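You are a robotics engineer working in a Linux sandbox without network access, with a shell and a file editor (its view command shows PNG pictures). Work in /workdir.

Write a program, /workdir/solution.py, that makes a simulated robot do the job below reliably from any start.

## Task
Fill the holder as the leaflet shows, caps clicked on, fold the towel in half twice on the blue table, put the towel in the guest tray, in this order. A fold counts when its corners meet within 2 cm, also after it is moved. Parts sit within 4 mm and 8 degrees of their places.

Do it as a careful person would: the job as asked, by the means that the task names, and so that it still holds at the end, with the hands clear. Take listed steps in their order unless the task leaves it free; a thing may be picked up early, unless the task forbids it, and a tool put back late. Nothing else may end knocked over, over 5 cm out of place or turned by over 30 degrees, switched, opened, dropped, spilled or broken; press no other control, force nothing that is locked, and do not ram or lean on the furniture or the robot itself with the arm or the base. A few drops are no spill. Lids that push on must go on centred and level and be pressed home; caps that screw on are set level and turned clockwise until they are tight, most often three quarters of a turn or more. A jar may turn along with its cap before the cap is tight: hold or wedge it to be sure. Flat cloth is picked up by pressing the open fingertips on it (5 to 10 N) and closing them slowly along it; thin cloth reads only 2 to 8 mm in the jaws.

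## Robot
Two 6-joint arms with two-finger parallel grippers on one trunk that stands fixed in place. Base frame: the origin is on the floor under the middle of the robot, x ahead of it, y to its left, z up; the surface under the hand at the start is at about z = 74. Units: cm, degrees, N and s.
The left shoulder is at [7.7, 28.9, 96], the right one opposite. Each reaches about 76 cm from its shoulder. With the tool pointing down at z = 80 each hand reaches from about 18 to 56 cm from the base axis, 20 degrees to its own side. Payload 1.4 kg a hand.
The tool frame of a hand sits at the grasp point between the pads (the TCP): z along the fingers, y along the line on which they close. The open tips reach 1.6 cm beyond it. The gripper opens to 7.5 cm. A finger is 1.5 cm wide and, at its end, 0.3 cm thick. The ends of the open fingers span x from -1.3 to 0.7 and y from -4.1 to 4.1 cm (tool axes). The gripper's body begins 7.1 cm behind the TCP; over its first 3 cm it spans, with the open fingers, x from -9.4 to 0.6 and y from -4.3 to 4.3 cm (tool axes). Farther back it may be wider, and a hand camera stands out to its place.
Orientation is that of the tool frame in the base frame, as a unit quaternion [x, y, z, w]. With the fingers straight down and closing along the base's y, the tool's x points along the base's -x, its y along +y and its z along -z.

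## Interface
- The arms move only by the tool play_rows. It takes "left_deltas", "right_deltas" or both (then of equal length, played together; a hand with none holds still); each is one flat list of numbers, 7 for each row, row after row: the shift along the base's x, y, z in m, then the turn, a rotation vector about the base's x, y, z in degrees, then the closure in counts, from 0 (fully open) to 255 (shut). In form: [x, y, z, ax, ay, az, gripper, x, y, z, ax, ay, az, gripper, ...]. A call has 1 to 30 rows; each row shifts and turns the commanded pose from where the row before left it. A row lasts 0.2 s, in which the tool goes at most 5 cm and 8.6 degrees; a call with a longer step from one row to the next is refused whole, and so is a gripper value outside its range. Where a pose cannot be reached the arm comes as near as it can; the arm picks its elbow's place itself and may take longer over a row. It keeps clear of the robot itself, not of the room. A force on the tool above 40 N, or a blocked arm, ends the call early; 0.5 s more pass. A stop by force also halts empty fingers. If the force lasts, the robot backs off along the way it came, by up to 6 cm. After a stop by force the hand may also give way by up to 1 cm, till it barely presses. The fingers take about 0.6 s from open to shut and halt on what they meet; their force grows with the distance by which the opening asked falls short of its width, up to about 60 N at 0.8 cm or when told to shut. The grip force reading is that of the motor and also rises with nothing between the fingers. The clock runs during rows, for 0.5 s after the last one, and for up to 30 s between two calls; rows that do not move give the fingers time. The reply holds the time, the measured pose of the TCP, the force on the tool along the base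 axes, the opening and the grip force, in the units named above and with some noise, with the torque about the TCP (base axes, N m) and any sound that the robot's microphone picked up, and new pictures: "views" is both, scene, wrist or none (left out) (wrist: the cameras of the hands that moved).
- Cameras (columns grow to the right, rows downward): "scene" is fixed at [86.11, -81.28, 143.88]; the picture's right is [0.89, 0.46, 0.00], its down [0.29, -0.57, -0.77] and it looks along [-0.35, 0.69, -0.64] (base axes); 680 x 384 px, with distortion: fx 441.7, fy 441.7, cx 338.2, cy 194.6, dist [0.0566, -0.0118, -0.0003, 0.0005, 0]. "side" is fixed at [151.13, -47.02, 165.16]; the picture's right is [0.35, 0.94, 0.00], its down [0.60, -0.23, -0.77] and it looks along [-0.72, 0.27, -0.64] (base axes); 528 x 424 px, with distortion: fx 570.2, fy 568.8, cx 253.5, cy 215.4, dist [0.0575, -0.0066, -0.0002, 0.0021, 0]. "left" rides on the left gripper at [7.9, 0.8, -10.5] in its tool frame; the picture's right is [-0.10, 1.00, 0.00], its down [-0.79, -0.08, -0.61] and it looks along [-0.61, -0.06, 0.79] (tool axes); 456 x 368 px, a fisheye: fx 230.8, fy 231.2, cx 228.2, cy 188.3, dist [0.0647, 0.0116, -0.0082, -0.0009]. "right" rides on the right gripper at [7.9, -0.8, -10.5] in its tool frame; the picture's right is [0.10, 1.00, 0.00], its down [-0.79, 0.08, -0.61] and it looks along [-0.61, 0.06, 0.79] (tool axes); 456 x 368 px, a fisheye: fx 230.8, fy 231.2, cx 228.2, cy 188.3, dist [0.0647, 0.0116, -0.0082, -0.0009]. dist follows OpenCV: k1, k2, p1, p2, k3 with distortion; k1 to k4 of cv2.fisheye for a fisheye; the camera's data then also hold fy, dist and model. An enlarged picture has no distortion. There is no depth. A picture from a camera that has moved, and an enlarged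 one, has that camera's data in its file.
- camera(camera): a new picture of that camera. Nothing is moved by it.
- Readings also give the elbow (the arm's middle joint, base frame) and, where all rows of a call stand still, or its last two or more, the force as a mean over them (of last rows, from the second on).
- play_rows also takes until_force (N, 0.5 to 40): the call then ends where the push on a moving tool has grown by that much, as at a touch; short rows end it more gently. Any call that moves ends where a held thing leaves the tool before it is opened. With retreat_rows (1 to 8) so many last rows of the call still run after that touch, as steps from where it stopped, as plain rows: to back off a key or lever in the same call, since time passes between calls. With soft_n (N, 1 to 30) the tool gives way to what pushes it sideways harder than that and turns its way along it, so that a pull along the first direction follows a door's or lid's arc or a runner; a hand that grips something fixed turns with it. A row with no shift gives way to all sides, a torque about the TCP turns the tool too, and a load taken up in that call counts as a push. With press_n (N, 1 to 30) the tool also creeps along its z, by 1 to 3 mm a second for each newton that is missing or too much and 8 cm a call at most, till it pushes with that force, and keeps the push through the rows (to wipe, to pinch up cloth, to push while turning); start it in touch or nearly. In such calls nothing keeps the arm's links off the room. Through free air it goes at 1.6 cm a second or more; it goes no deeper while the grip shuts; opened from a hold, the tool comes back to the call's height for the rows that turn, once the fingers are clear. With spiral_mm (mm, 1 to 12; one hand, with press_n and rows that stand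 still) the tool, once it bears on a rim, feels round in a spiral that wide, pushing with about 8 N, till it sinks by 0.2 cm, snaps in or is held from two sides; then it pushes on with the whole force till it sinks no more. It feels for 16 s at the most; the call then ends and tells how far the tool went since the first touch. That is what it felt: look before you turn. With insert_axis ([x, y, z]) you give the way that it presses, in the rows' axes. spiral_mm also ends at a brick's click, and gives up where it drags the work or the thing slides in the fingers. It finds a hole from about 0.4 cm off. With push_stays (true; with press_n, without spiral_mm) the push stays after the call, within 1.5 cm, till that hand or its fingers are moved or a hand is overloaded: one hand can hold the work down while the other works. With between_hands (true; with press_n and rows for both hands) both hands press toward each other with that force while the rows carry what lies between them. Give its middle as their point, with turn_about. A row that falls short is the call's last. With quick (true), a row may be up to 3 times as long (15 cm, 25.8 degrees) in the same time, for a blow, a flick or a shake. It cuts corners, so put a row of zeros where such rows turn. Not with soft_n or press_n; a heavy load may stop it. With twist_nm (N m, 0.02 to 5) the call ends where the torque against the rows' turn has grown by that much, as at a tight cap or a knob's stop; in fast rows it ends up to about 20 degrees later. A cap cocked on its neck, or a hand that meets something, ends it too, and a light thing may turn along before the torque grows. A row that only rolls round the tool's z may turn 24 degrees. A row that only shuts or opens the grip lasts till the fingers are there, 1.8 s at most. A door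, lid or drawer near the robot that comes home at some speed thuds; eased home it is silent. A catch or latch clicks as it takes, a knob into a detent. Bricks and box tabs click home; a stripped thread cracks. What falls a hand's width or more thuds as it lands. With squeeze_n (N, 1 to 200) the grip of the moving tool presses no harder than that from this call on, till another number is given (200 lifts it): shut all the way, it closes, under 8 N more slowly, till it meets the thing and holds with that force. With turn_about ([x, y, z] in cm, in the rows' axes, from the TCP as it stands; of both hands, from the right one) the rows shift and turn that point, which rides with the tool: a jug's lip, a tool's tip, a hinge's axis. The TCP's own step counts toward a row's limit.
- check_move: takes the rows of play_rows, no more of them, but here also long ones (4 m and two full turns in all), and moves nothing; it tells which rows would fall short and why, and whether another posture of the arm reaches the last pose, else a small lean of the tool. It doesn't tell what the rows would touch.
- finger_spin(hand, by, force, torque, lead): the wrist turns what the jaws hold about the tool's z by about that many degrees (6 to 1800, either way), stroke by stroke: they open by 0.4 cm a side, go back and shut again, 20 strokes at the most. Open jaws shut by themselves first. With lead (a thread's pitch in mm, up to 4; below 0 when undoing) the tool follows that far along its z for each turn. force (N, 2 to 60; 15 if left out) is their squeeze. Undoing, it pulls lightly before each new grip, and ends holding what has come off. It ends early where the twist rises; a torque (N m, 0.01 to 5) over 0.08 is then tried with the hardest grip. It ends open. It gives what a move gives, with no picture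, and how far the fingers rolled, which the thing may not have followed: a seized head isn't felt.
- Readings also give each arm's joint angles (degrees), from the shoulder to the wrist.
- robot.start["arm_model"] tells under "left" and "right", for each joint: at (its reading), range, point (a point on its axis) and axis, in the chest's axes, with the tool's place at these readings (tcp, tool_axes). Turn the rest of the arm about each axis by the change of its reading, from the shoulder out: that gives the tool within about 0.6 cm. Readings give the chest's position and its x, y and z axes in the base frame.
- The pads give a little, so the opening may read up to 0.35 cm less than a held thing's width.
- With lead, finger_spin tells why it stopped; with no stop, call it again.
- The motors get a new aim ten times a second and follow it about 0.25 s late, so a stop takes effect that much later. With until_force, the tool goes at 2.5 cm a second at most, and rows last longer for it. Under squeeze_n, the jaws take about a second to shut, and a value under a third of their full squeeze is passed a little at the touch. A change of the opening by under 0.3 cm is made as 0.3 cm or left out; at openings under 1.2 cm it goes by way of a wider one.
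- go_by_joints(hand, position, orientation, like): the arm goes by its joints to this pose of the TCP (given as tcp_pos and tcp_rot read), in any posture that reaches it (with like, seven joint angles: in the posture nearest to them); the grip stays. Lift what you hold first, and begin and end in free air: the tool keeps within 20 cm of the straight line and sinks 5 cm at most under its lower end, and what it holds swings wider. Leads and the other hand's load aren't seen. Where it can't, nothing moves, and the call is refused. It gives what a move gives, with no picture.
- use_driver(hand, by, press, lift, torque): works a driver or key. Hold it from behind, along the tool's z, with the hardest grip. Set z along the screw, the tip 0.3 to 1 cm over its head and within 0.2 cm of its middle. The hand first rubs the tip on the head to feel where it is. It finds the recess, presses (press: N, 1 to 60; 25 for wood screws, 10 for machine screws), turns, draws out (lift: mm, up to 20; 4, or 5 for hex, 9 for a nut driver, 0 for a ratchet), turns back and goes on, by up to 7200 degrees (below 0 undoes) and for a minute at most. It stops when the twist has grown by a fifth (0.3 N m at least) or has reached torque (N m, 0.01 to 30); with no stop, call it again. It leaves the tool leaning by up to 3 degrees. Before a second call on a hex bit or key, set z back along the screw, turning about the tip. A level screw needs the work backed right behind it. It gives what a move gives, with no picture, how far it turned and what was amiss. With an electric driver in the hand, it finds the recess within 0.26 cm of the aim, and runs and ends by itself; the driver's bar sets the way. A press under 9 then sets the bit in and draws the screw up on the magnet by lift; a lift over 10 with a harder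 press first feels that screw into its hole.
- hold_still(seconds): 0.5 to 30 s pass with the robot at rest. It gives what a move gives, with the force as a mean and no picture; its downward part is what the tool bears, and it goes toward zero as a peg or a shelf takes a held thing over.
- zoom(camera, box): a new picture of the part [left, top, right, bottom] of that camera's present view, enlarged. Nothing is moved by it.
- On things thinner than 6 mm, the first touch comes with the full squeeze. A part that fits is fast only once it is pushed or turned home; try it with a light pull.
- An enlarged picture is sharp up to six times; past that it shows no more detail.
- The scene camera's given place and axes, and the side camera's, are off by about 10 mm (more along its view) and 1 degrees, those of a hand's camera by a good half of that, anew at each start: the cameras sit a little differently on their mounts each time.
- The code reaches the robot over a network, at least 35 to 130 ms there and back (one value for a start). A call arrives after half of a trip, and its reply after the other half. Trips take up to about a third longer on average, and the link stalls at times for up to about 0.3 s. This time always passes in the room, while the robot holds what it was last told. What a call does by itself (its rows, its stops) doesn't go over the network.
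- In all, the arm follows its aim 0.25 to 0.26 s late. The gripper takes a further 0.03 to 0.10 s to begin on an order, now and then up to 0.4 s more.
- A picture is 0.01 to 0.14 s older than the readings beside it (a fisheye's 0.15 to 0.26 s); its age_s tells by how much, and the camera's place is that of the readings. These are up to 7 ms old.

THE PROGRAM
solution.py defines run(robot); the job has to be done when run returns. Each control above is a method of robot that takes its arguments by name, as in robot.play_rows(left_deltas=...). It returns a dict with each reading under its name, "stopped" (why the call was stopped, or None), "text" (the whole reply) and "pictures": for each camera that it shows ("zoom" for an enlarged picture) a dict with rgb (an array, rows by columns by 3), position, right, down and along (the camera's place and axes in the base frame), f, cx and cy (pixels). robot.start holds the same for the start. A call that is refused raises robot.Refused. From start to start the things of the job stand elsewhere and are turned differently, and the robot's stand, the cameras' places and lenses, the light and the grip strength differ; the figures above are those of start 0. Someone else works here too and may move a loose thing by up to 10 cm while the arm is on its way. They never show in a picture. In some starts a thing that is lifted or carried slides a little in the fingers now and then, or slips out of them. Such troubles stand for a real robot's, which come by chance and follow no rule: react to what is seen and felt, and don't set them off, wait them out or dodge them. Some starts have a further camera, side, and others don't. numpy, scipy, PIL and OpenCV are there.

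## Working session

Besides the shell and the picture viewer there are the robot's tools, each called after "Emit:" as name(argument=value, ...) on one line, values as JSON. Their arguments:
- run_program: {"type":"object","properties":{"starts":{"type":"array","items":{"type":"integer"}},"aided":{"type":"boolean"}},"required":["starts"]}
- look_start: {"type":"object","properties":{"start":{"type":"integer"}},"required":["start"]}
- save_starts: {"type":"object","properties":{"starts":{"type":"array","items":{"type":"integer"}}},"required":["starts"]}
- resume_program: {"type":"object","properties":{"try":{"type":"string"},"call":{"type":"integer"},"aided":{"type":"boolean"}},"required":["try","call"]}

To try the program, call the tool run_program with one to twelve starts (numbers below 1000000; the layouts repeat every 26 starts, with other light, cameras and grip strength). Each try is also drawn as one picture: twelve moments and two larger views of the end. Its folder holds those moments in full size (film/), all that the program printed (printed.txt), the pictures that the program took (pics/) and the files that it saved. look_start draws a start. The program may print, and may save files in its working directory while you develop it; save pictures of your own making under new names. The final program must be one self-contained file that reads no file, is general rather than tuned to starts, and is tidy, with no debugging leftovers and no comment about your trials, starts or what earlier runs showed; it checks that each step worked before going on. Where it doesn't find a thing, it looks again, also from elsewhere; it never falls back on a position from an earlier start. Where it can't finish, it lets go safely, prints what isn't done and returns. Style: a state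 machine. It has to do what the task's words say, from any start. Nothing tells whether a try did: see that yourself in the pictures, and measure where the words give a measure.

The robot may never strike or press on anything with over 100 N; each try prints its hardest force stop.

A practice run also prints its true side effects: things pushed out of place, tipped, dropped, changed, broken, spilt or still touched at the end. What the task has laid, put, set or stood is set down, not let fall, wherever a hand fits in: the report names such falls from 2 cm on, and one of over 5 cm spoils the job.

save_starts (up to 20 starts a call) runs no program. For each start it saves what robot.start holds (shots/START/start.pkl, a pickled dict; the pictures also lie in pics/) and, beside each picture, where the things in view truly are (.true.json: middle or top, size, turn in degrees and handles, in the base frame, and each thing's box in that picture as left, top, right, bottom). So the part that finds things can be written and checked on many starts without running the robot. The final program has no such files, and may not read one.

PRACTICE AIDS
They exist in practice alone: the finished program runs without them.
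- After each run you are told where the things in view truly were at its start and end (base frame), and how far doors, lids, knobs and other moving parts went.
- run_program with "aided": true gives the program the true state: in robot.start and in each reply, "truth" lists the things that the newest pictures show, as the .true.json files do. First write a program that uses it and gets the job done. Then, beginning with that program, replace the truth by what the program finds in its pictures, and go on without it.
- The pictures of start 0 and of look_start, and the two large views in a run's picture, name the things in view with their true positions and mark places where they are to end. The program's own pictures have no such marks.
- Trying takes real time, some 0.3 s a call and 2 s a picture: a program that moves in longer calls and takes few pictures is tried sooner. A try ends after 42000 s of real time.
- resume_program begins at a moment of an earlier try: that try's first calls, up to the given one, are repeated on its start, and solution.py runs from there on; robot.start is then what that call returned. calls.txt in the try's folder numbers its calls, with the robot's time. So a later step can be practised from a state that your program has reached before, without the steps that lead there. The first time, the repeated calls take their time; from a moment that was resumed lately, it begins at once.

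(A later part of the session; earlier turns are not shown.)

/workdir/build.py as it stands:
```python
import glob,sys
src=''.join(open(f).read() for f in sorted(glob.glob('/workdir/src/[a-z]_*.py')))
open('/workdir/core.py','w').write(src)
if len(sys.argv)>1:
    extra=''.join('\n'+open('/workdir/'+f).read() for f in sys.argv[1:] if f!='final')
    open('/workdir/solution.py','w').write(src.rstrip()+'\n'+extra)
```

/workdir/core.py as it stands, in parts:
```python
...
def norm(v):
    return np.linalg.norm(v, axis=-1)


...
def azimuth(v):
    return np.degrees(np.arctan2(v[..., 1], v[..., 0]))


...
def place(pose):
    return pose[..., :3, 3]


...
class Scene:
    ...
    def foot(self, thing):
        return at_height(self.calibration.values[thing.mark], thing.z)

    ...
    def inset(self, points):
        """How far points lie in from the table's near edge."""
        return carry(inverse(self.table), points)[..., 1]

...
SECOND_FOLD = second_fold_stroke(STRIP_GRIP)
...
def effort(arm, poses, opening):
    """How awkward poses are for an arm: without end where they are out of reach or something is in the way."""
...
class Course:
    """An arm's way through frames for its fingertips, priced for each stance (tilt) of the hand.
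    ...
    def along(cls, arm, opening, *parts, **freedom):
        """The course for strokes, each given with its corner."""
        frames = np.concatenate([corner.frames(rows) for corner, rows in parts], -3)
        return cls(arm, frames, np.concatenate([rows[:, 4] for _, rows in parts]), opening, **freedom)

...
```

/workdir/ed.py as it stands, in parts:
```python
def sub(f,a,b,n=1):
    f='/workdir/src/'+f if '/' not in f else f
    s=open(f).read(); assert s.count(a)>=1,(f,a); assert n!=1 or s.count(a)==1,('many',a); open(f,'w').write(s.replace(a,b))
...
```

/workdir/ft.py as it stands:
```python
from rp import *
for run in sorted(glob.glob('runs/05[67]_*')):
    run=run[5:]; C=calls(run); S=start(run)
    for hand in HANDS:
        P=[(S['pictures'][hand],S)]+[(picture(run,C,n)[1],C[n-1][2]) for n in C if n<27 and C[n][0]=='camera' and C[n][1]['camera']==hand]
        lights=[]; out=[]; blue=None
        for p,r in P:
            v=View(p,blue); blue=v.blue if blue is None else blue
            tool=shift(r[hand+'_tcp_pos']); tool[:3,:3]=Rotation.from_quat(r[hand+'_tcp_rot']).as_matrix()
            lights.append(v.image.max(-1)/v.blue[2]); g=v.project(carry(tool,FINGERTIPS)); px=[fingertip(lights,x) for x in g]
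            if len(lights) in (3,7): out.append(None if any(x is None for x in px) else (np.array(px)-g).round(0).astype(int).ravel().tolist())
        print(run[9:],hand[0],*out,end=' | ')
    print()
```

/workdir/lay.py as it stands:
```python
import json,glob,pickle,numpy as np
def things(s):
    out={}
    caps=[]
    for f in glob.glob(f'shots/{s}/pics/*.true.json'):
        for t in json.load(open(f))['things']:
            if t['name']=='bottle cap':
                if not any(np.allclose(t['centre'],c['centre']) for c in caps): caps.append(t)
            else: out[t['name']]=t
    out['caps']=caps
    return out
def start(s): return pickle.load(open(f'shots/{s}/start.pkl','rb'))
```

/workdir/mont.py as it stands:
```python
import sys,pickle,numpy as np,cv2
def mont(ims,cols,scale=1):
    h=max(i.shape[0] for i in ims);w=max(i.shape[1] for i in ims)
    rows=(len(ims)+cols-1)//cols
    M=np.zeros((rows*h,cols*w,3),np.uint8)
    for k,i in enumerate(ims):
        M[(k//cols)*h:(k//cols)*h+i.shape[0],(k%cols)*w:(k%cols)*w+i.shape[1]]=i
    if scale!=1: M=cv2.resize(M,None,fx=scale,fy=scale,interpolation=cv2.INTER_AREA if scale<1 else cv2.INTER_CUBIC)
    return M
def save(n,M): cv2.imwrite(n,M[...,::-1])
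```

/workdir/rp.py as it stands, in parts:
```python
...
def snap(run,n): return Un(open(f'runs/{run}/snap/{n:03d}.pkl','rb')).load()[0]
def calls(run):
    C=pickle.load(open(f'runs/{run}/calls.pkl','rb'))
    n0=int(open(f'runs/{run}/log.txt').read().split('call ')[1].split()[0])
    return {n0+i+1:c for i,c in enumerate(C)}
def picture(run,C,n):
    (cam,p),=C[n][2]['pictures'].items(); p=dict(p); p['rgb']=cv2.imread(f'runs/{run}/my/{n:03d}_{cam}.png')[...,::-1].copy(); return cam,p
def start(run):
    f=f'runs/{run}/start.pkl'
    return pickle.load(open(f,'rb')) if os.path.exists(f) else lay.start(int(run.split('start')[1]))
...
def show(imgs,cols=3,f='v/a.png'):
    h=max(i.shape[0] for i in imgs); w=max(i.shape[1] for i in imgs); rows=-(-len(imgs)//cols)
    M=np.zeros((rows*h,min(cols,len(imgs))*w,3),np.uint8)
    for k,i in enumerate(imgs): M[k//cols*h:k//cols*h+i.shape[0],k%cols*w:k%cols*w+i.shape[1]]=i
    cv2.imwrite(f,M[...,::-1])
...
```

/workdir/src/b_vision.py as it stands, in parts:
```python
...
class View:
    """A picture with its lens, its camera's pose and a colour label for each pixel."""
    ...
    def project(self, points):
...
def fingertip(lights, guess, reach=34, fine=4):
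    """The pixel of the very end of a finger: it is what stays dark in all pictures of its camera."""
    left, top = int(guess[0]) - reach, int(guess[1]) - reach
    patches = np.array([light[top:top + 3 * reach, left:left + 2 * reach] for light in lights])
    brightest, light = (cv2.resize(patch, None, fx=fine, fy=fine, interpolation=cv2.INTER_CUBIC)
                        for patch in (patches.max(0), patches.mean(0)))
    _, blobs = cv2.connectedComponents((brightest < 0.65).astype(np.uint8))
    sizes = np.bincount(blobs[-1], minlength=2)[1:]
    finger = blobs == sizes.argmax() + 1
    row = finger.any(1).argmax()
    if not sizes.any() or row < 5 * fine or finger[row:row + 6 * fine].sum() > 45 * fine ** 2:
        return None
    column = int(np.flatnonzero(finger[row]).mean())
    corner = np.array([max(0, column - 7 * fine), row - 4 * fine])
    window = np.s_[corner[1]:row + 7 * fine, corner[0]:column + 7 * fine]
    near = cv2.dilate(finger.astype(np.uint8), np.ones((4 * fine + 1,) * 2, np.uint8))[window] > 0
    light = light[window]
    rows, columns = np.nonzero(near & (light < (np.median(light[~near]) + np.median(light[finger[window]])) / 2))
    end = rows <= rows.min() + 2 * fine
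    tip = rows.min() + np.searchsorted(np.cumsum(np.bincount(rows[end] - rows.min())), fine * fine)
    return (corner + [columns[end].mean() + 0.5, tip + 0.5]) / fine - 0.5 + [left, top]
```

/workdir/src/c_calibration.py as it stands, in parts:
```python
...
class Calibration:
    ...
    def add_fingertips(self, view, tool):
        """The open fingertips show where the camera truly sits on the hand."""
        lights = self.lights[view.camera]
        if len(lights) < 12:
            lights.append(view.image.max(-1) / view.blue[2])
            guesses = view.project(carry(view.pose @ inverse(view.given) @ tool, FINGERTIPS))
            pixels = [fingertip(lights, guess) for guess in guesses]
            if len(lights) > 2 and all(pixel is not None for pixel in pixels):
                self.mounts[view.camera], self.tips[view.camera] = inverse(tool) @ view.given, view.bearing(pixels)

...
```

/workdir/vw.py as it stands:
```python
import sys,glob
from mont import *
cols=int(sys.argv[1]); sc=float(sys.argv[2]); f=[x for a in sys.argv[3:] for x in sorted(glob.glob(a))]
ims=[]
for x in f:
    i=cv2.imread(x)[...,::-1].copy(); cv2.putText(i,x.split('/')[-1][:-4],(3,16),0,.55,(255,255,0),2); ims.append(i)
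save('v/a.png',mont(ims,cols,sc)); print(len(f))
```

View /workdir/v/a.png

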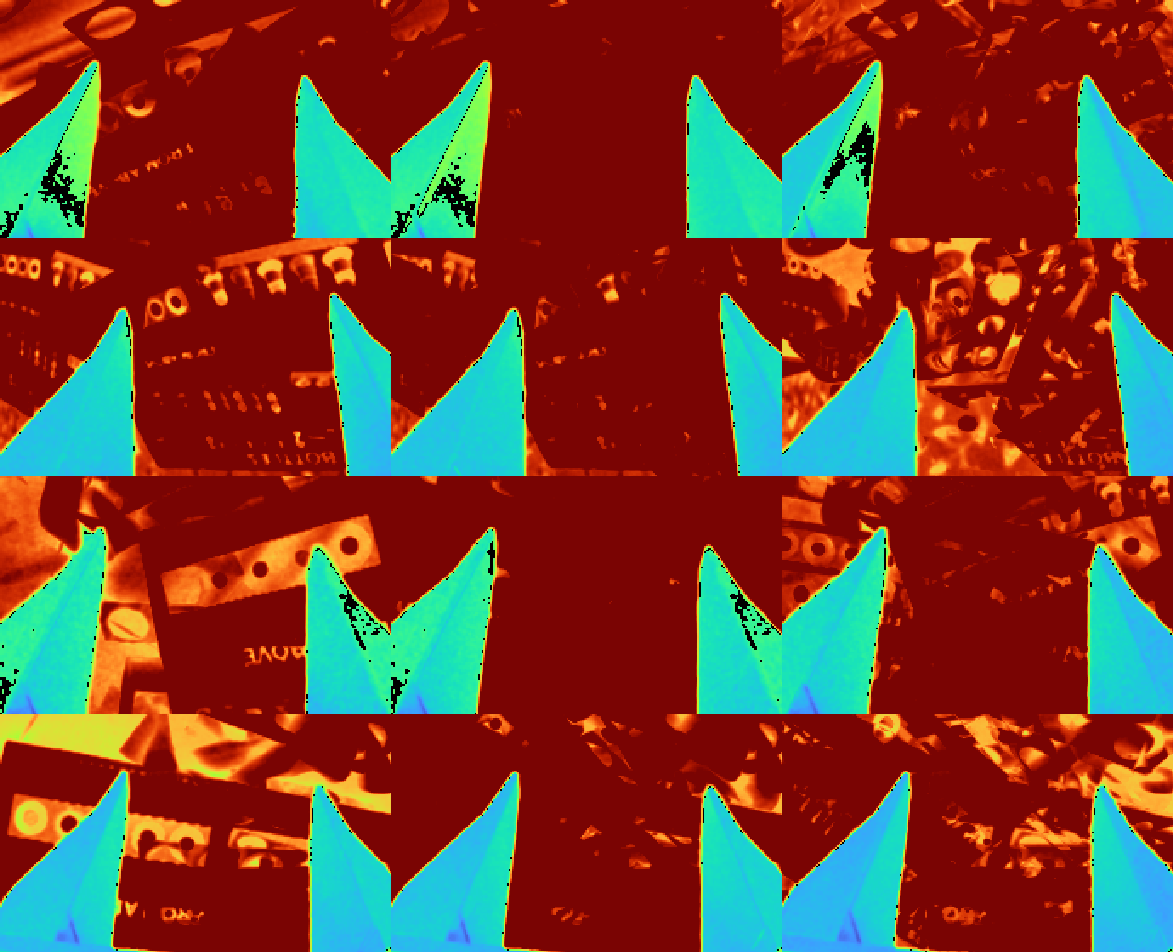

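```bash
cd /workdir && python ft.py > /tmp/ft_old.txt; python - <<'E'
from ed import *
sub('b_vision.py',"(brightest < 0.65)","(brightest < 0.85)")
sub('c_calibration.py',"""            if len(lights) > 2 and all(pixel is not None for pixel in pixels):
""","""            found = len(lights) > 2 and all(pixel is not None for pixel in pixels)
            if found and all(np.ptp(pixels - guesses, axis=0) < (28, 6)):
""")
E
python build.py dev.py; python ft.py > /tmp/ft_new.txt; diff /tmp/ft_old.txt /tmp/ft_new.txt | grep '^[<>]' | head -20
grep -vE "^[0-9]+ t[0-9]+ " runs/057_start87/log.txt | grep -E "TROUBLE|^== (search|shift|give)|way " | tail -70 | cut -c1-120 | awk '{printf "%s; ", $0}' | sed 's/== search call//g; s/real [0-9]*//g' | tail -c 1500
```

```text
< 52 l [6, 8, 4, 8] [6, 9, 2, 10] | 52 r [14, -2, 14, -2] [14, -2, 14, -2] | 
< 53 l [11, 5, 1, 6] [10, 4, 1, 5] | 53 r [-6, 0, -12, -1] [-6, 0, -12, -1] | 
< 54 l [1, -5, 5, -7] | 54 r [6, 7, -1, 6] [6, 6, -2, 5] | 
> 52 l [5, 8, 4, 7] [6, 9, 2, 10] | 52 r None [14, -2, 14, -2] | 
> 53 l [11, 4, 1, 5] [10, 4, 1, 5] | 53 r [-6, -1, -12, -1] [-6, 0, -12, -1] | 
> 54 l [1, -6, 5, -7] | 54 r [6, 7, -1, 6] [6, 6, -2, 5] | 
< 59 l [0, 6, 0, 7] [1, 5, 1, 6] | 59 r [0, -3, -3, -3] | 
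< 60 l [-1, -6, -2, -7] [-1, -6, -2, -7] | 60 r [-3, -2, 3, -3] [-3, -1, 3, -1] | 
> 59 l [0, 6, 1, 8] [1, 5, 1, 6] | 59 r None | 
> 60 l [-1, -6, -2, -7] [-1, -6, -2, -7] | 60 r [-3, -2, 3, -2] [-3, -1, 3, -1] | 
< 66 l [11, -7, 2, -8] [11, -7, 2, -8] | 66 r [4, 5, 4, 6] [4, 4, 4, 5] | 
> 66 l None [11, -8, 2, -8] | 66 r [4, 5, 5, 6] [4, 4, 4, 5] | 
< 71 l [-9, -8, -6, -8] [-9, -7, -6, -8] | 71 r [-6, -9, -10, -10] [-7, -9, -11, -10] | 
< 76 l [6, -2, 7, 1] | 76 r [-7, -13, 0, -12] [-6, -13, 1, -13] | 
< 100 l [2, 8, 0, 9] [2, 7, 1, 8] | 100 r None [-7, -1, -6, -1] | 
< 81 l [8, 1, 6, 3] [8, 1, 6, 2] | 81 r [-31, 62, -14, 1] None | 
> 71 l [-9, -8, -6, -9] [-9, -8, -6, -8] | 71 r [-6, -9, -10, -10] [-7, -9, -11, -10] | 
> 76 l None | 76 r [-7, -13, 0, -13] [-6, -13, 1, -13] | 
> 100 l [2, 8, 0, 9] [2, 7, 1, 8] | 100 r None [-7, -1, -6, -2] | 
> 81 l [8, 1, 6, 3] [8, 1, 6, 2] | 81 r [-10, 4, -14, 1] [-10, 4, -14, 2] | 
way lotion left slant 52.5 [21.77  0.  ] [-29.57   0.  ] cost 7.1 final True at [36.46 42.17 74.  ] to [62.79 -2.22 7;    way body wash left slant 45.0 [-21.6   0. ] [-24.99   0.  ] cost 7.0 final True at [56.12 24.2  74.  ] to [62.8   3.5;    way hair oil left slant 45.0 [-1.44  0.  ] [-20.24   0.  ] cost 7.0 final True at [68.44 28.43 74.  ] to [62.83  9.04;    way shampoo left slant 38.0 [-15.45   0.  ] [-30.15   0.  ] cost 6.5 final True at [52.5  17.15 74.  ] to [62.84 14.6;    way cap left slant 45.0 [-6.3  0. ] [-29.53   0.  ] cost 7.0 final True at [47.02 25.47 74.  ] to [62.63 -2.08 81.  ];    way cap left slant 45.0 [-3.66  0.  ] [-25.12   0.  ] cost 6.3 final True at [40.41 27.8  74.  ] to [62.95  3.3  81. ;    way cap left slant 38.0 [9.52 0.  ] [-20.25   0.  ] cost 5.7 final True at [50.76 37.51 74.  ] to [62.82  9.04 81.  ];    TROUBLE the left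 arm stopped: stopped in row 9 (left hand): the held thing left the tool; the commanded pose is now t;    way cap left slant 38.0 [5.95 0.  ] [-20.21   0.  ] cost 5.8 final True at [35.42 33.07 74.  ] to [62.88  9.07 81.  ];  221 ;  224 ;  226 ;  228 ;  230 ;  232 ;  234 ;  237 ;  239 ;  241 ;  243 ; == shift_towel call 243 ;  269 ;  271 ;  274 ;  277 ;  280 ;  283 ;  285 ;  288 ;  291 ;  294 ;  296 ;  298 ;  300 ;  303 ;  303 ;  305 ;  307 ;  309 ;  311 ;  313 ;  313 ;  315 ;  317 ;  317 ;  319 ;  319 ;  321 ;  323 ;  325 ;  327 ;  327 ;  328 ;  330 ;  332 ;  334 ;  336 ;  336 ;  338 ;  338 ;  339 ; == give_up call 339 ; 
```

```bash
cd /workdir && python - <<'E'
from ed import *
sub('b_vision.py',"""    _, blobs = cv2.connectedComponents((brightest < 0.85).astype(np.uint8))
    sizes = np.bincount(blobs[-1], minlength=2)[1:]
    finger = blobs == sizes.argmax() + 1
    row = finger.any(1).argmax()
    if not sizes.any() or row < 5 * fine or finger[row:row + 6 * fine].sum() > 45 * fine ** 2:
        return None
""","""    for darkness in (0.85, 0.7, 0.55):
        _, blobs = cv2.connectedComponents((brightest < darkness).astype(np.uint8))
        sizes = np.bincount(blobs[-1], minlength=2)[1:]
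        finger = blobs == sizes.argmax() + 1
        row = finger.any(1).argmax()
        if sizes.any() and row >= 5 * fine and finger[row:row + 6 * fine].sum() <= 45 * fine ** 2:
            break
    else:
        return None
""")
E
python build.py dev.py; python ft.py | grep None
cat > wh.py <<'E'
"""where is a point in the pictures: wh.py RUN from to x y z"""
from rp import *
run=sys.argv[1]; a,b=map(int,sys.argv[2:4]); p=np.array(sys.argv[4:7],float); C=calls(run); ims=[]
for n in C:
    if a<=n<=b and C[n][0]=='camera':
        cam,q=picture(run,C,n); v=View(q); x=v.project(p)
        if np.isfinite(x).all() and (x>10).all() and (x<np.array(v.size)-10).all():
            im=cv2.getRectSubPix(q['rgb'],(110,110),tuple(map(float,x))); im=cv2.resize(im,None,fx=1.7,fy=1.7); cv2.putText(im,'%d%s %.0f'%(n,cam[0],norm(p-v.eye)),(3,16),0,.55,(255,255,0),2); ims.append(im)
show(ims,8); print(len(ims))
E
python wh.py 057_start87 170 339 70 11.4 75; python - <<'E'
from rp import *
job=snap('057_start87',243); s=job.scene; print(place(s.holder),place(s.leaflet),azimuth(s.leaflet[:3,0]),[(t.kind,s.foot(t),t.support) for t in s.things if not t.seated],s.last_known)
C=calls('057_start87')
for n in (241,330): print([ (t['centre'],t['tilt']) for m in range(n-12,n) for t in C[m][2].get('truth',[]) if 'cap' in t['name'] and t['centre'][2]<78][-1:])
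E
sed -n 1,395p src/b_vision.py | grep -n "def detect" -B2 -A62
```

```text
41
[62.97  3.32 74.  ] [70.36 -7.03 74.  ] -95.66516985182078 [] {5: array([62.88, 13.56, 74.  ])}
[([70.0, 11.4, 74.8], 180)]
[([70.0, 11.4, 74.8], 180)]
343-
344-
345:def detect(view, kind, fallen=False):
346-    """All things of a kind that stand on the table or, if they may have fallen, lie there."""
347-    _, _, stats, centres = cv2.connectedComponentsWithStats((view.labels == kind).astype(np.uint8))
348-    found, reach = [], 1.2 if kind == CAP else 3
349-    for area, centre in zip(stats[1:, 4], centres[1:]):
350-        if area < 8 or view.ray(centre)[2] > -0.12:
351-            continue
352-        point = view.on_plane(centre, TABLE_Z + middle_of(kind)[2])
353-        if norm(point[:2] - (25, 0)) > 85 or not 1.5 < area / view.scale(point) ** 2 < (14 if kind == CAP else 70):
354-            continue
355-        matches = [best_match(view, kind, shift(at_height(point, TABLE_Z)), reach)]
356-        if fallen and view.scale(point) * width_of(kind) > (16 if kind == CAP else 12):
357-            foot = at_height(view.on_plane(centre, TABLE_Z + width_of(kind) / 2), TABLE_Z)
358-            lying = [best_match(view, kind, resting(kind, foot, heading, 90), reach) for heading in range(0, 360, 15)]
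359-            matches += sorted(lying, key=lambda match: -match[1])[:4]
360-        sightings = [Sighting(view, kind, pose, score) for pose, score in matches if score > (0.3 if fallen else 0.42)]
361-        found += [sighting for sighting in sightings if sighting.fit > 0.4]
362-    found.sort(key=lambda sighting: sighting.attitude / 900 - sighting.quality)
363-    apart = 2 if kind == CAP else 4
364-    return [sighting for index, sighting in enumerate(found)
365-            if all(norm(sighting.point(view) - better.point(view)) > apart for better in found[:index])]
366-
367-
368-def match_plan(views, z, template, centre, reach, yaws, cell=0.5):
369-    """Searches for a flat pattern at height z. Gives x, y, yaw and the score of the best place.
370-
371-    The template lists groups of points, each with the worth of the colours that may show there.
372-    """
373-    margin = int(max(norm(points).max() for points, _ in template) / cell) + 2
374-    count = 2 * int(reach / cell) + 1
375-    axis = (np.arange(count + 2 * margin) - margin - count // 2) * cell
376-    cells = grid(axis + centre[0], axis + centre[1], [z])
377-    labels = np.array([view.label_at(cells) for view in views])
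378-    seen = np.maximum((labels < DARK).sum(0), 1)
379-    maps = []
380-    for _, values in template:
381-        table = np.array([values.get(colour, 0) for colour in range(UNSEEN + 1)], np.float32)
382-        maps.append((table[labels].sum(0) / seen).astype(np.float32).reshape(len(axis), -1))
383-    best = np.array([0, 0, 0, -np.inf])
384-    for yaw in yaws:
385-        score = np.zeros((count, count), np.float32)
386-        for (points, _), worth in zip(template, maps):
387-            steps = np.round(points @ turn(2, yaw)[:2, :2].T / cell).astype(int) + margin
388-            score += sum(worth[i:i + count, j:j + count] for i, j in steps) / len(points)
389-        score = cv2.GaussianBlur(score, (3, 3), 0.6)
390-        i, j = np.unravel_index(score.argmax(), score.shape)
391-        if score[i, j] > best[3]:
392-            best = np.array([centre[0] + axis[i + margin], centre[1] + axis[j + margin], yaw, score[i, j]])
393-    return best[:3], best[3]
394-
395-
```

View /workdir/v/a.png

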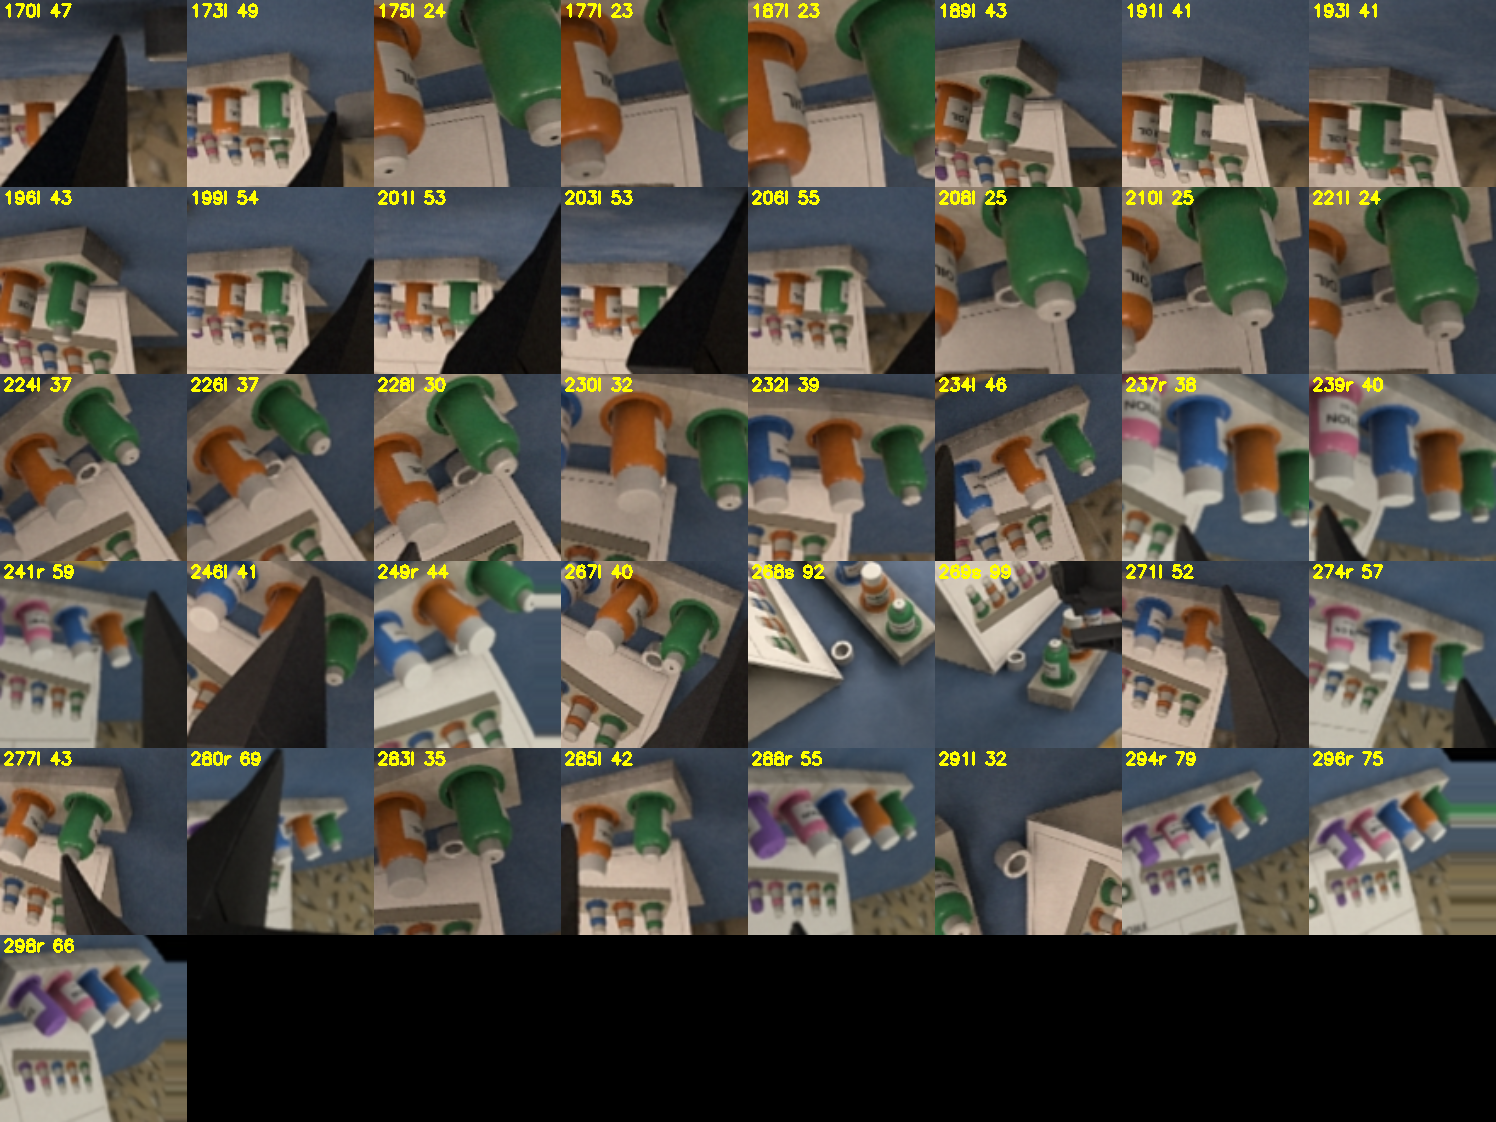

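```bash
cd /workdir && ./tl 057_start93 | cut -c1-400 | head -12; ./tl 057_start89 | cut -c1-600 | head -8; grep -E "^(2[6-9][0-9]|30[0-9]) t|TROUBLE|^==" runs/057_start93/log.txt | sed -n '/^26[0-9]/,$p' | grep -v "park\|look" | cut -c1-210 | head -42; python vw.py 6 .7 'runs/057_start93/t[0-9]*' 'runs/057_start89/t[23][0-4]*'
```

```text
### 057_start93
252 A263 open 0.23 [x x x x c3 x*] | L1 c0:1.5 0.34 
271 A590 open 0.56 [c1 c0* c2* x*] | L1 c2:1.5 0.23 | R2 c0:0.4 0.11 | TROUBLE the towel has slipped from the fingers | TROUBLE the towel is not to be seen | TROUBLE the towel is not to be seen | TROUBLE the towel is not to be seen | TROUBLE the towel is not to be seen | TROUBLE the towel is not to be seen | TROUBLE the towel is not to be seen | TROUBLE the towel is not to be seen | TROUBLE the to

### 057_start89
240 A243 open 0.24 [x x x x c3 x*] | L1 c0:2.5 0.34 
259 A411 open 0.41 [x x* c0 c3* c1* x] | L1 c2:1.7 0.3 | R2 c0:4.1 0.24 | stretch 39.8 z [100 102.3 78.8 80.3] 
303 A1012 open 1.0 [c3* c0* c1* c2*] | look L 0.95 moved [0 0.2 -2 ] {2: [0.6,-0.3,0.3]} | grip_edge L gap 0.28 nip [1 -1.9 0.8] tilt -28 {2: [0.1,-2.0,0.3]} | look R 0.99 moved [-0.4 -0.2 -1 ] {3: [0.4,-0.3,0.3]} | grip_edge R gap 0.19 nip [2.2 -1.1 0.2] tilt 37 {3: [1.6,-0.7,1.1]} | stretch 39.5 z [76.3 78.5 101 101.5] | lower 1.01 moved [-2.7 0.3 -6 ] {1: [0.8,-0.4,0.3]} | lower 0.81 moved [-2.6 -0.5 -5 ] {0: [-2.4,0.1,0.3]} | lower 0.93 moved [-0.3 0 -3 ] {1: [1.0,-0.3,0.3],2: [2.6,-1.0,3.2]} | lower 1.01 moved [-2.1 -2.5 -2 ] {0: [0.8,-0.1,0.3],3: [4.5,-0.6,4.0]} | laid L nip [2.1 -1 1.3]
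345 A527 open 0.52 | box [13.7 41.1] tray -50.5 | TROUBLE the L arm has no way with the towel 
351 A529 open 0.52 | box [13.6 41.3] tray -50.3 | TROUBLE the L arm has no way with the towel 
357 A530 open 0.52 | box [13.7 41.1] tray -50.3 | TROUBLE the L arm has no way with the towel 
260 t379 shake_out>pinch>nip_hem 10 {'press_n': 6, 'insert_axis': [0, 0, -1]} l [41.04 -3.03 76.97] F[1.6 0.8 0.4] gap 0.82/0.7 stopped in row 10 (left hand): the held thing left the tool; the commanded 
261 t380 shake_out>pinch>nip_hem 2  l [41.14 -3.05 77.  ] F[0.  1.3 0.8] gap 0.34/42.0 
262 t386 shake_out>sweep>sweep 27  l [ 21.51  20.42 122.72] F[-0.4  0.3 -0.2] gap 0.32/40.9 
263 t393 shake_out>sweep>sweep 30  l [ 55.41 -14.8   78.63] F[-3.5  3.5  1.5] gap 0.32/41.2 
264 t395 shake_out>release>release 6  l [ 55.26 -14.88  78.11] F[-0.4  0.6  1.3] gap 2.98/0.0 
265 t397 release>rise>line 8  l [ 55.13 -14.37  84.33] F[ 0.2 -0.3 -0.8] gap 2.98/0.0 
== view_towel call 265 real 665
== fold_lengthwise call 271 real 678
== spread_out call 271 real 678
272 t418 pinch>travel>pass_through 14  l [36.35 14.88 86.96] F[-0.1 -0.4  0.3] gap 3.46/0.1 
274 t419 pinch>nip_hem>line 4  l [34.97 15.68 80.75] F[ 0.1  1.1 -0.4] gap 3.46/0.0 
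275 t420 pinch>nip_hem>approach 4  l [34.88 15.5  78.12] F[-1.4  0.2  0. ] gap 3.46/0.1 
276 t422 pinch>nip_hem>line 4  l [34.75 15.73 76.15] F[-0.9  0.1  1.1] gap 3.46/0.0 
277 t423 pinch>nip_hem>grip 3 {'squeeze_n': 200, 'press_n': 6, 'insert_axis': [0, 0, -1]} l [34.7  15.71 76.06] F[-0.4  1.8  5.9] gap 3.46/0.5 
278 t426 spread_out>pinch>nip_hem 10 {'press_n': 6, 'insert_axis': [0, 0, -1]} l [36.21 14.9  75.95] F[-0.4  0.3  2.4] gap 0.84/0.1 
279 t428 spread_out>pinch>nip_hem 2  l [36.23 14.83 75.94] F[-0.8  1.5  3.7] gap 0.23/59.4 
280 t431 pinch>travel>pass_through 15  r [ 56.41 -19.62  85.25] F[ 1.6  0.3 -0.2] gap 5.0/0.1 
282 t433 pinch>nip_hem>line 4  r [ 56.61 -22.1   80.01] F[1.2 0.9 0.2] gap 5.0/0.1 
283 t434 pinch>nip_hem>approach 4  r [ 56.54 -22.33  77.66] F[-0.9 -0.4  0.5] gap 5.0/0.0 
284 t435 pinch>nip_hem>line 4  r [ 56.74 -21.91  75.56] F[-2.  -0.1  3.5] gap 5.0/0.0 
285 t437 pinch>nip_hem>grip 3 {'squeeze_n': 200, 'press_n': 6, 'insert_axis': [0, 0, -1]} r [ 56.75 -21.93  75.55] F[-2.9 -0.5  3.9] gap 5.0/0.1 
286 t440 spread_out>pinch>nip_hem 10 {'press_n': 6, 'insert_axis': [0, 0, -1]} r [ 57.57 -20.12  75.06] F[-0.1 -1.3  1.6] gap 0.73/0.4 
287 t441 spread_out>pinch>nip_hem 2  r [ 57.62 -20.    75.14] F[-0.6 -1.1  2.3] gap 0.11/38.0 
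288 t447 spread_out>sweep>sweep 30  l [ 19.73   4.14 103.33] F[1.1 0.1 0.4] gap 0.23/59.1 r [ 43.75 -24.54 102.49] F[-0.3  0.2 -0.4] gap 0.08/37.4 
289 t449 spread_out>sweep>sweep 5  l [ 15.81   1.58 103.42] F[-1.   0.5 -1.2] gap 0.23/58.7 r [ 40.9  -25.64 102.39] F[-0.8 -0.1 -0.6] gap 0.08/36.9 
   TROUBLE the towel has slipped from the fingers
== recover call 289 real 818
290 t451 put_down>sweep>sweep 7  l [15.37  1.34 88.37] F[ 0.7  0.  -0.3] gap 0.23/58.9 
291 t453 put_down>release>release 6  l [15.11  1.49 88.18] F[ 0.5 -0.1 -0.4] gap 4.18/0.1 
== view_towel call 291 real 833
   TROUBLE the towel is not to be seen
== recover call 299 real 885
== view_towel call 299 real 885
   TROUBLE the towel is not to be seen
== recover call 307 real 899
== view_towel call 307 real 899
   TROUBLE the towel is not to be seen
== recover call 315 real 913
== view_towel call 315 real 913
   TROUBLE the towel is not to be seen
== recover call 323 real 928
== view_towel call 323 real 928
5
```

View /workdir/v/a.png

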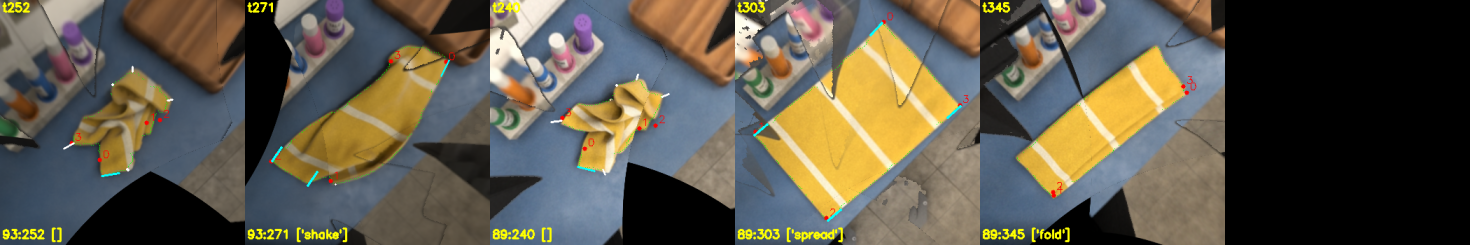

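```bash
cd /workdir && python - <<'E'
from rp import *
C=calls('057_start93')
for n in (287,288,289,290): print(n,[t['own_corners'] for t in C[n][2].get('truth',[]) if 'towel' in t['name']])
import collections
g=collections.Counter()
for r in glob.glob('runs/05[67]_*/log.txt'):
    for l in open(r):
        if 'nip_hem 2 ' in l:
            a,b=l.split('gap ')[1].split()[0].split('/'); 
            if float(a)<.2: g[float(a)]+=1
print(sorted(g.items()))
job=snap('057_start89',345); s=job.scene
print(place(job.fold_site[0]),azimuth(job.fold_site[0][:3,0]),job.fold_site[1],[(e.point,e.heading,e.side,s.inset(e.point)) for e in job.ends])
for flap in job.ends:
  for arm in job.arms:
    c=Course.along(arm,5,(flap,SECOND_FOLD)); print(flap.side,arm.hand,c.cost,effort(arm,c.options,5).min(-1).round(1))
for r in (88,91,98,84): print(r,{c:p['position'] for c,p in start('057_start%d'%r)['pictures'].items() if c in('side','scene')})
E
```

```text
287 [[[58.5, -19.8, 74.5], [31.1, 3.5, 76.5], [37.0, 15.9, 75.3], [58.4, -10.3, 74.3]]]
288 [[[44.4, -23.7, 101.4], [17.4, -5.2, 82.6], [20.1, 5.0, 102.0], [40.7, -16.3, 78.1]]]
289 [[[41.5, -24.8, 101.3], [16.3, -5.7, 81.5], [16.5, 2.5, 102.1], [37.0, -17.8, 78.0]]]
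290 [[[41.5, -24.8, 101.3], [19.2, -12.8, 72.7], [16.2, 2.4, 87.0], [42.7, -22.1, 76.6]]]
[(0.0, 15), (0.11, 2), (0.14, 2), (0.15, 3), (0.16, 1), (0.17, 3), (0.18, 2), (0.19, 9)]
[40.88  0.33 74.  ] 45.50120149958145 1 [(array([23.97, 14.95, 74.  ]), 38.44306647763788, 1, array(10.07)), (array([ 49.53, -17.25,  74.  ]), 38.44306647763788, -1, array(5.02))]
1 left inf [inf 0.8 0.8 0.8 0.8 0.8 0.8 0.8 0.8 1.  5.9 inf inf inf]
1 right 3.1079527102442133 [0.8 0.8 5.2 2.  0.9 0.8 0.8 0.8 0.8 0.8 0.8 0.8 0.8 0.8]
-1 left inf [0.8 inf inf inf inf inf inf inf 0.9 0.8 0.8 0.8 0.8 0.8]
-1 right 1.4192915456800446 [0.8 0.8 0.8 0.8 0.8 0.8 0.8 0.8 0.8 0.8 0.8 0.8 0.8 1. ]
88 {'scene': array([ 14.63, -92.46, 141.9 ]), 'side': array([ 59.72, 108.98, 159.67])}
91 {'scene': array([ 78.94, -75.06, 195.4 ]), 'side': array([ 17.75, -83.37, 195.47])}
98 {'scene': array([ 20.16,  53.27, 173.88]), 'side': array([  50.38, -110.34,  178.35])}
84 {'scene': array([-16.15,  31.98, 172.22]), 'side': array([ 55.38,  55.85, 172.17])}
```

```bash
cd /workdir && ./tl 057_start95 | cut -c1-150 | sed 's/TROUBLE the fingers have missed the towel/MISS/' ; python vw.py 10 .44 'runs/057_start95/t???.png' 'runs/057_start95/t????.png'
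```

```text
### 057_start95
259 A233 open 0.23 [x c2 x x c3 x*] | R1 c0:1.1 0.41 
278 A469 open 0.46 [x* c3* x c2] | L2 c2:1.1 0.24 | R2 c0:1.1 0.36 | stretch 44.8 z [99.9 82.3 103.2 88.1] 
317 A648 open 0.63 [c1* c3* x c2*] | L1 c2:1.9 0.24 | R2 c0:2.6 0.36 | stretch 44.8 z [99.9 84.2 103.3 89.8] 
351 A533 open 0.51 [c1* c3* x c2] | L2 c2:1.1 0.24 | R2 c0:2.3 0.31 | stretch 44.3 z [99.9 82.8 103.7 89.6] 
385 A542 open 0.52 [c1* c3* x c2*] | L1 c2:1.7 0.26 | R2 c0:3.0 0.24 | stretch 45.1 z [98.6 84.8 103.7 92.2] 
420 A515 open 0.5 [c1* c3* x c2] | L2 c2:1.1 0.26 | R2 c0:2.6 0.22 | stretch 45.0 z [99.2 82.9 103.7 92 ] 
456 A530 open 0.52 [c1* c3* x c2] | R1 c1:0.4 0.17 
476 A551 open 0.53 [c0* x c1 x] | L2 c3:2.8 0.67 | R2 c1:0.4 0.22 | stretch 44.9 z [83.7 101 86 102.8] 
514 A625 open 0.6 [c0* c2* c1 c3] | L2 c3:1.0 0.26 | MISS 
542 A622 open 0.61 [c0* c2* c1 c3] | L2 c3:1.1 0.31 | R1 c2:0.7 0.58 | stretch 36.6 z [80.8 78.5 101.7 103 ] 
585 A1009 open 0.99 [c1* c2 c3* c0*] | TROUBLE something holds the L arm back 
602 A1007 open 0.99 [c0* c1* c2* c3*] | L2 c0:3.1 0.98 | MISS 
638 A1003 open 0.99 [c1* c2 c3* c0*] | R1 c3:2.2 0.19 
657 A482 open 0.47 [c2* x c3 x*] | L1 c1:5.4 0.84 | MISS 
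687 A512 open 0.5 [c2* x x c3 x* x x] | L1 c1:5.4 0.43 | R2 c3:2.0 0.19 | TROUBLE the hands stopped: stopped in row 12 (R hand): the held thing  
714 A453 open 0.44 [c1* x* c3] | L1 c1:1.0 0.22 | MISS 
744 A453 open 0.44 [x c3 x* c2] | L2 c2:1.2 0.86 | R2 c3:0.3 0.19 | stretch 37.5 z [81 104.1 102.5 100.8] 
784 A510 open 0.5 [x x c2] | L2 c2:1.0 0.7 | R2 c3:2.0 0.46 | stretch 36.1 z [82.5 104.6 102.9 101.2] 
819 A529 open 0.52 [x* x x x c1] | R2 c3:2.1 0.36 
838 A443 open 0.45 [x x c2 c1] | L2 c1:1.1 0.26 | R2 c3:1.9 0.36 | stretch 45.1 z [83.2 103.6 84.7 101.1] 
876 A614 open 0.6 [c2* c0* x* c1] | L2 c1:1.3 0.24 | R1 c0:0.6 0.31 | stretch 37.7 z [102.2 104.2 79 79 ] 
917 A983 open 0.97 [x c0* c1* c2*] | L1 c1:2.1 0.84 | R1 c0:2.0 0.19 | stretch 38.0 z [99.3 102.7 81.2 79.9] 
961 A985 open 0.97 [x c0* c1* c2*] | L1 c1:2.6 0.26 | R1 c0:2.0 0.14 | stretch 37.9 z [99.3 103.8 82.6 79.3] 
1003 A998 open 0.99 [x c0* c1* c2*] | L1 c1:2.5 0.24 | R1 c0:2.4 0.14 | TROUBLE the hands stopped: stopped in row 6 (R hand): the held thing L 
1037 A1002 open 0.99 [x c0* c1* c2*] | R1 c1:1.9 0.24 
1056 A444 open 0.43 [x c1 x c3] | L2 c0:4.6 0.48 | R2 c1:2.0 0.24 | stretch 42.1 z [92.7 102 82 97.6] 
1096 A683 open 0.67 [c2* c1* x* c3] | L1 c3:7.3 0.43 | R1 c2:0.4 0.26 | stretch 37.4 z [96.6 81.2 102.2 94.6] 
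1133 A452 open 0.45 [c1* x* x] | L2 c3:4.4 0.48 | MISS 
1162 A470 open 0.46 [c1* c2 x x] | L2 c3:4.7 0.48 | R1 c1:1.4 0.24 | stretch 40.2 z [103.3 102.2 84.2 98.8] 
1201 A366 open 0.36 [c3* x* c1* x x x*] | L2 c3:0.9 0.43 | R2 c1:0.5 0.24 | stretch 44.3 z [86.2 101.4 85.3 104 ] 
1254 A635 open 0.63 [c0* c2 c1* x x*] | R2 c1:0.3 0.24 
1273 A535 open 0.52 [x c1* x* c3] | L2 c3:2.0 0.67 | R1 c1:10.0 0.24 | stretch 40.0 z [84.3 90.3 89 104.8] 
1316 A717 open 0.7 [c0* c1* x x] | look L 0.86 moved [0.5 -0.1 0 ] {0: [1.0,0.2,0.9]} | grip_edge L gap 0.26 nip [1.2 -2.6 0.7] tilt -19 {0: [0.6,-2.2
1353 A828 open 0.8 [c2* c1 x* x*] | look L 0.69 moved [0.5 -0.8 7 ] {3: [0.1,-3.9,0.6]} | grip_edge L gap 0.82 nip [1.3 -1.6 0.4] tilt -19 {3: [-0.2,-
1393 A772 open 0.75 [c1* x* x* c0*] | look L 0.91 moved [0.3 -0.3 0 ] {0: [0.8,0.6,0.9]} | grip_edge L gap 0.26 nip [1.3 -1.9 0.4] tilt -19 {0: [0.5,-
1430 A930 open 0.91 [x* c1* x x x*] | L1 c3:3.4 0.24 | MISS 
1465 A938 open 0.91 [x* c1* c0* x] | R2 c0:3.0 0.22 
1486 A476 open 0.47 [x c0 x* x x] | L1 c1:4.8 0.43 | MISS 
38
```

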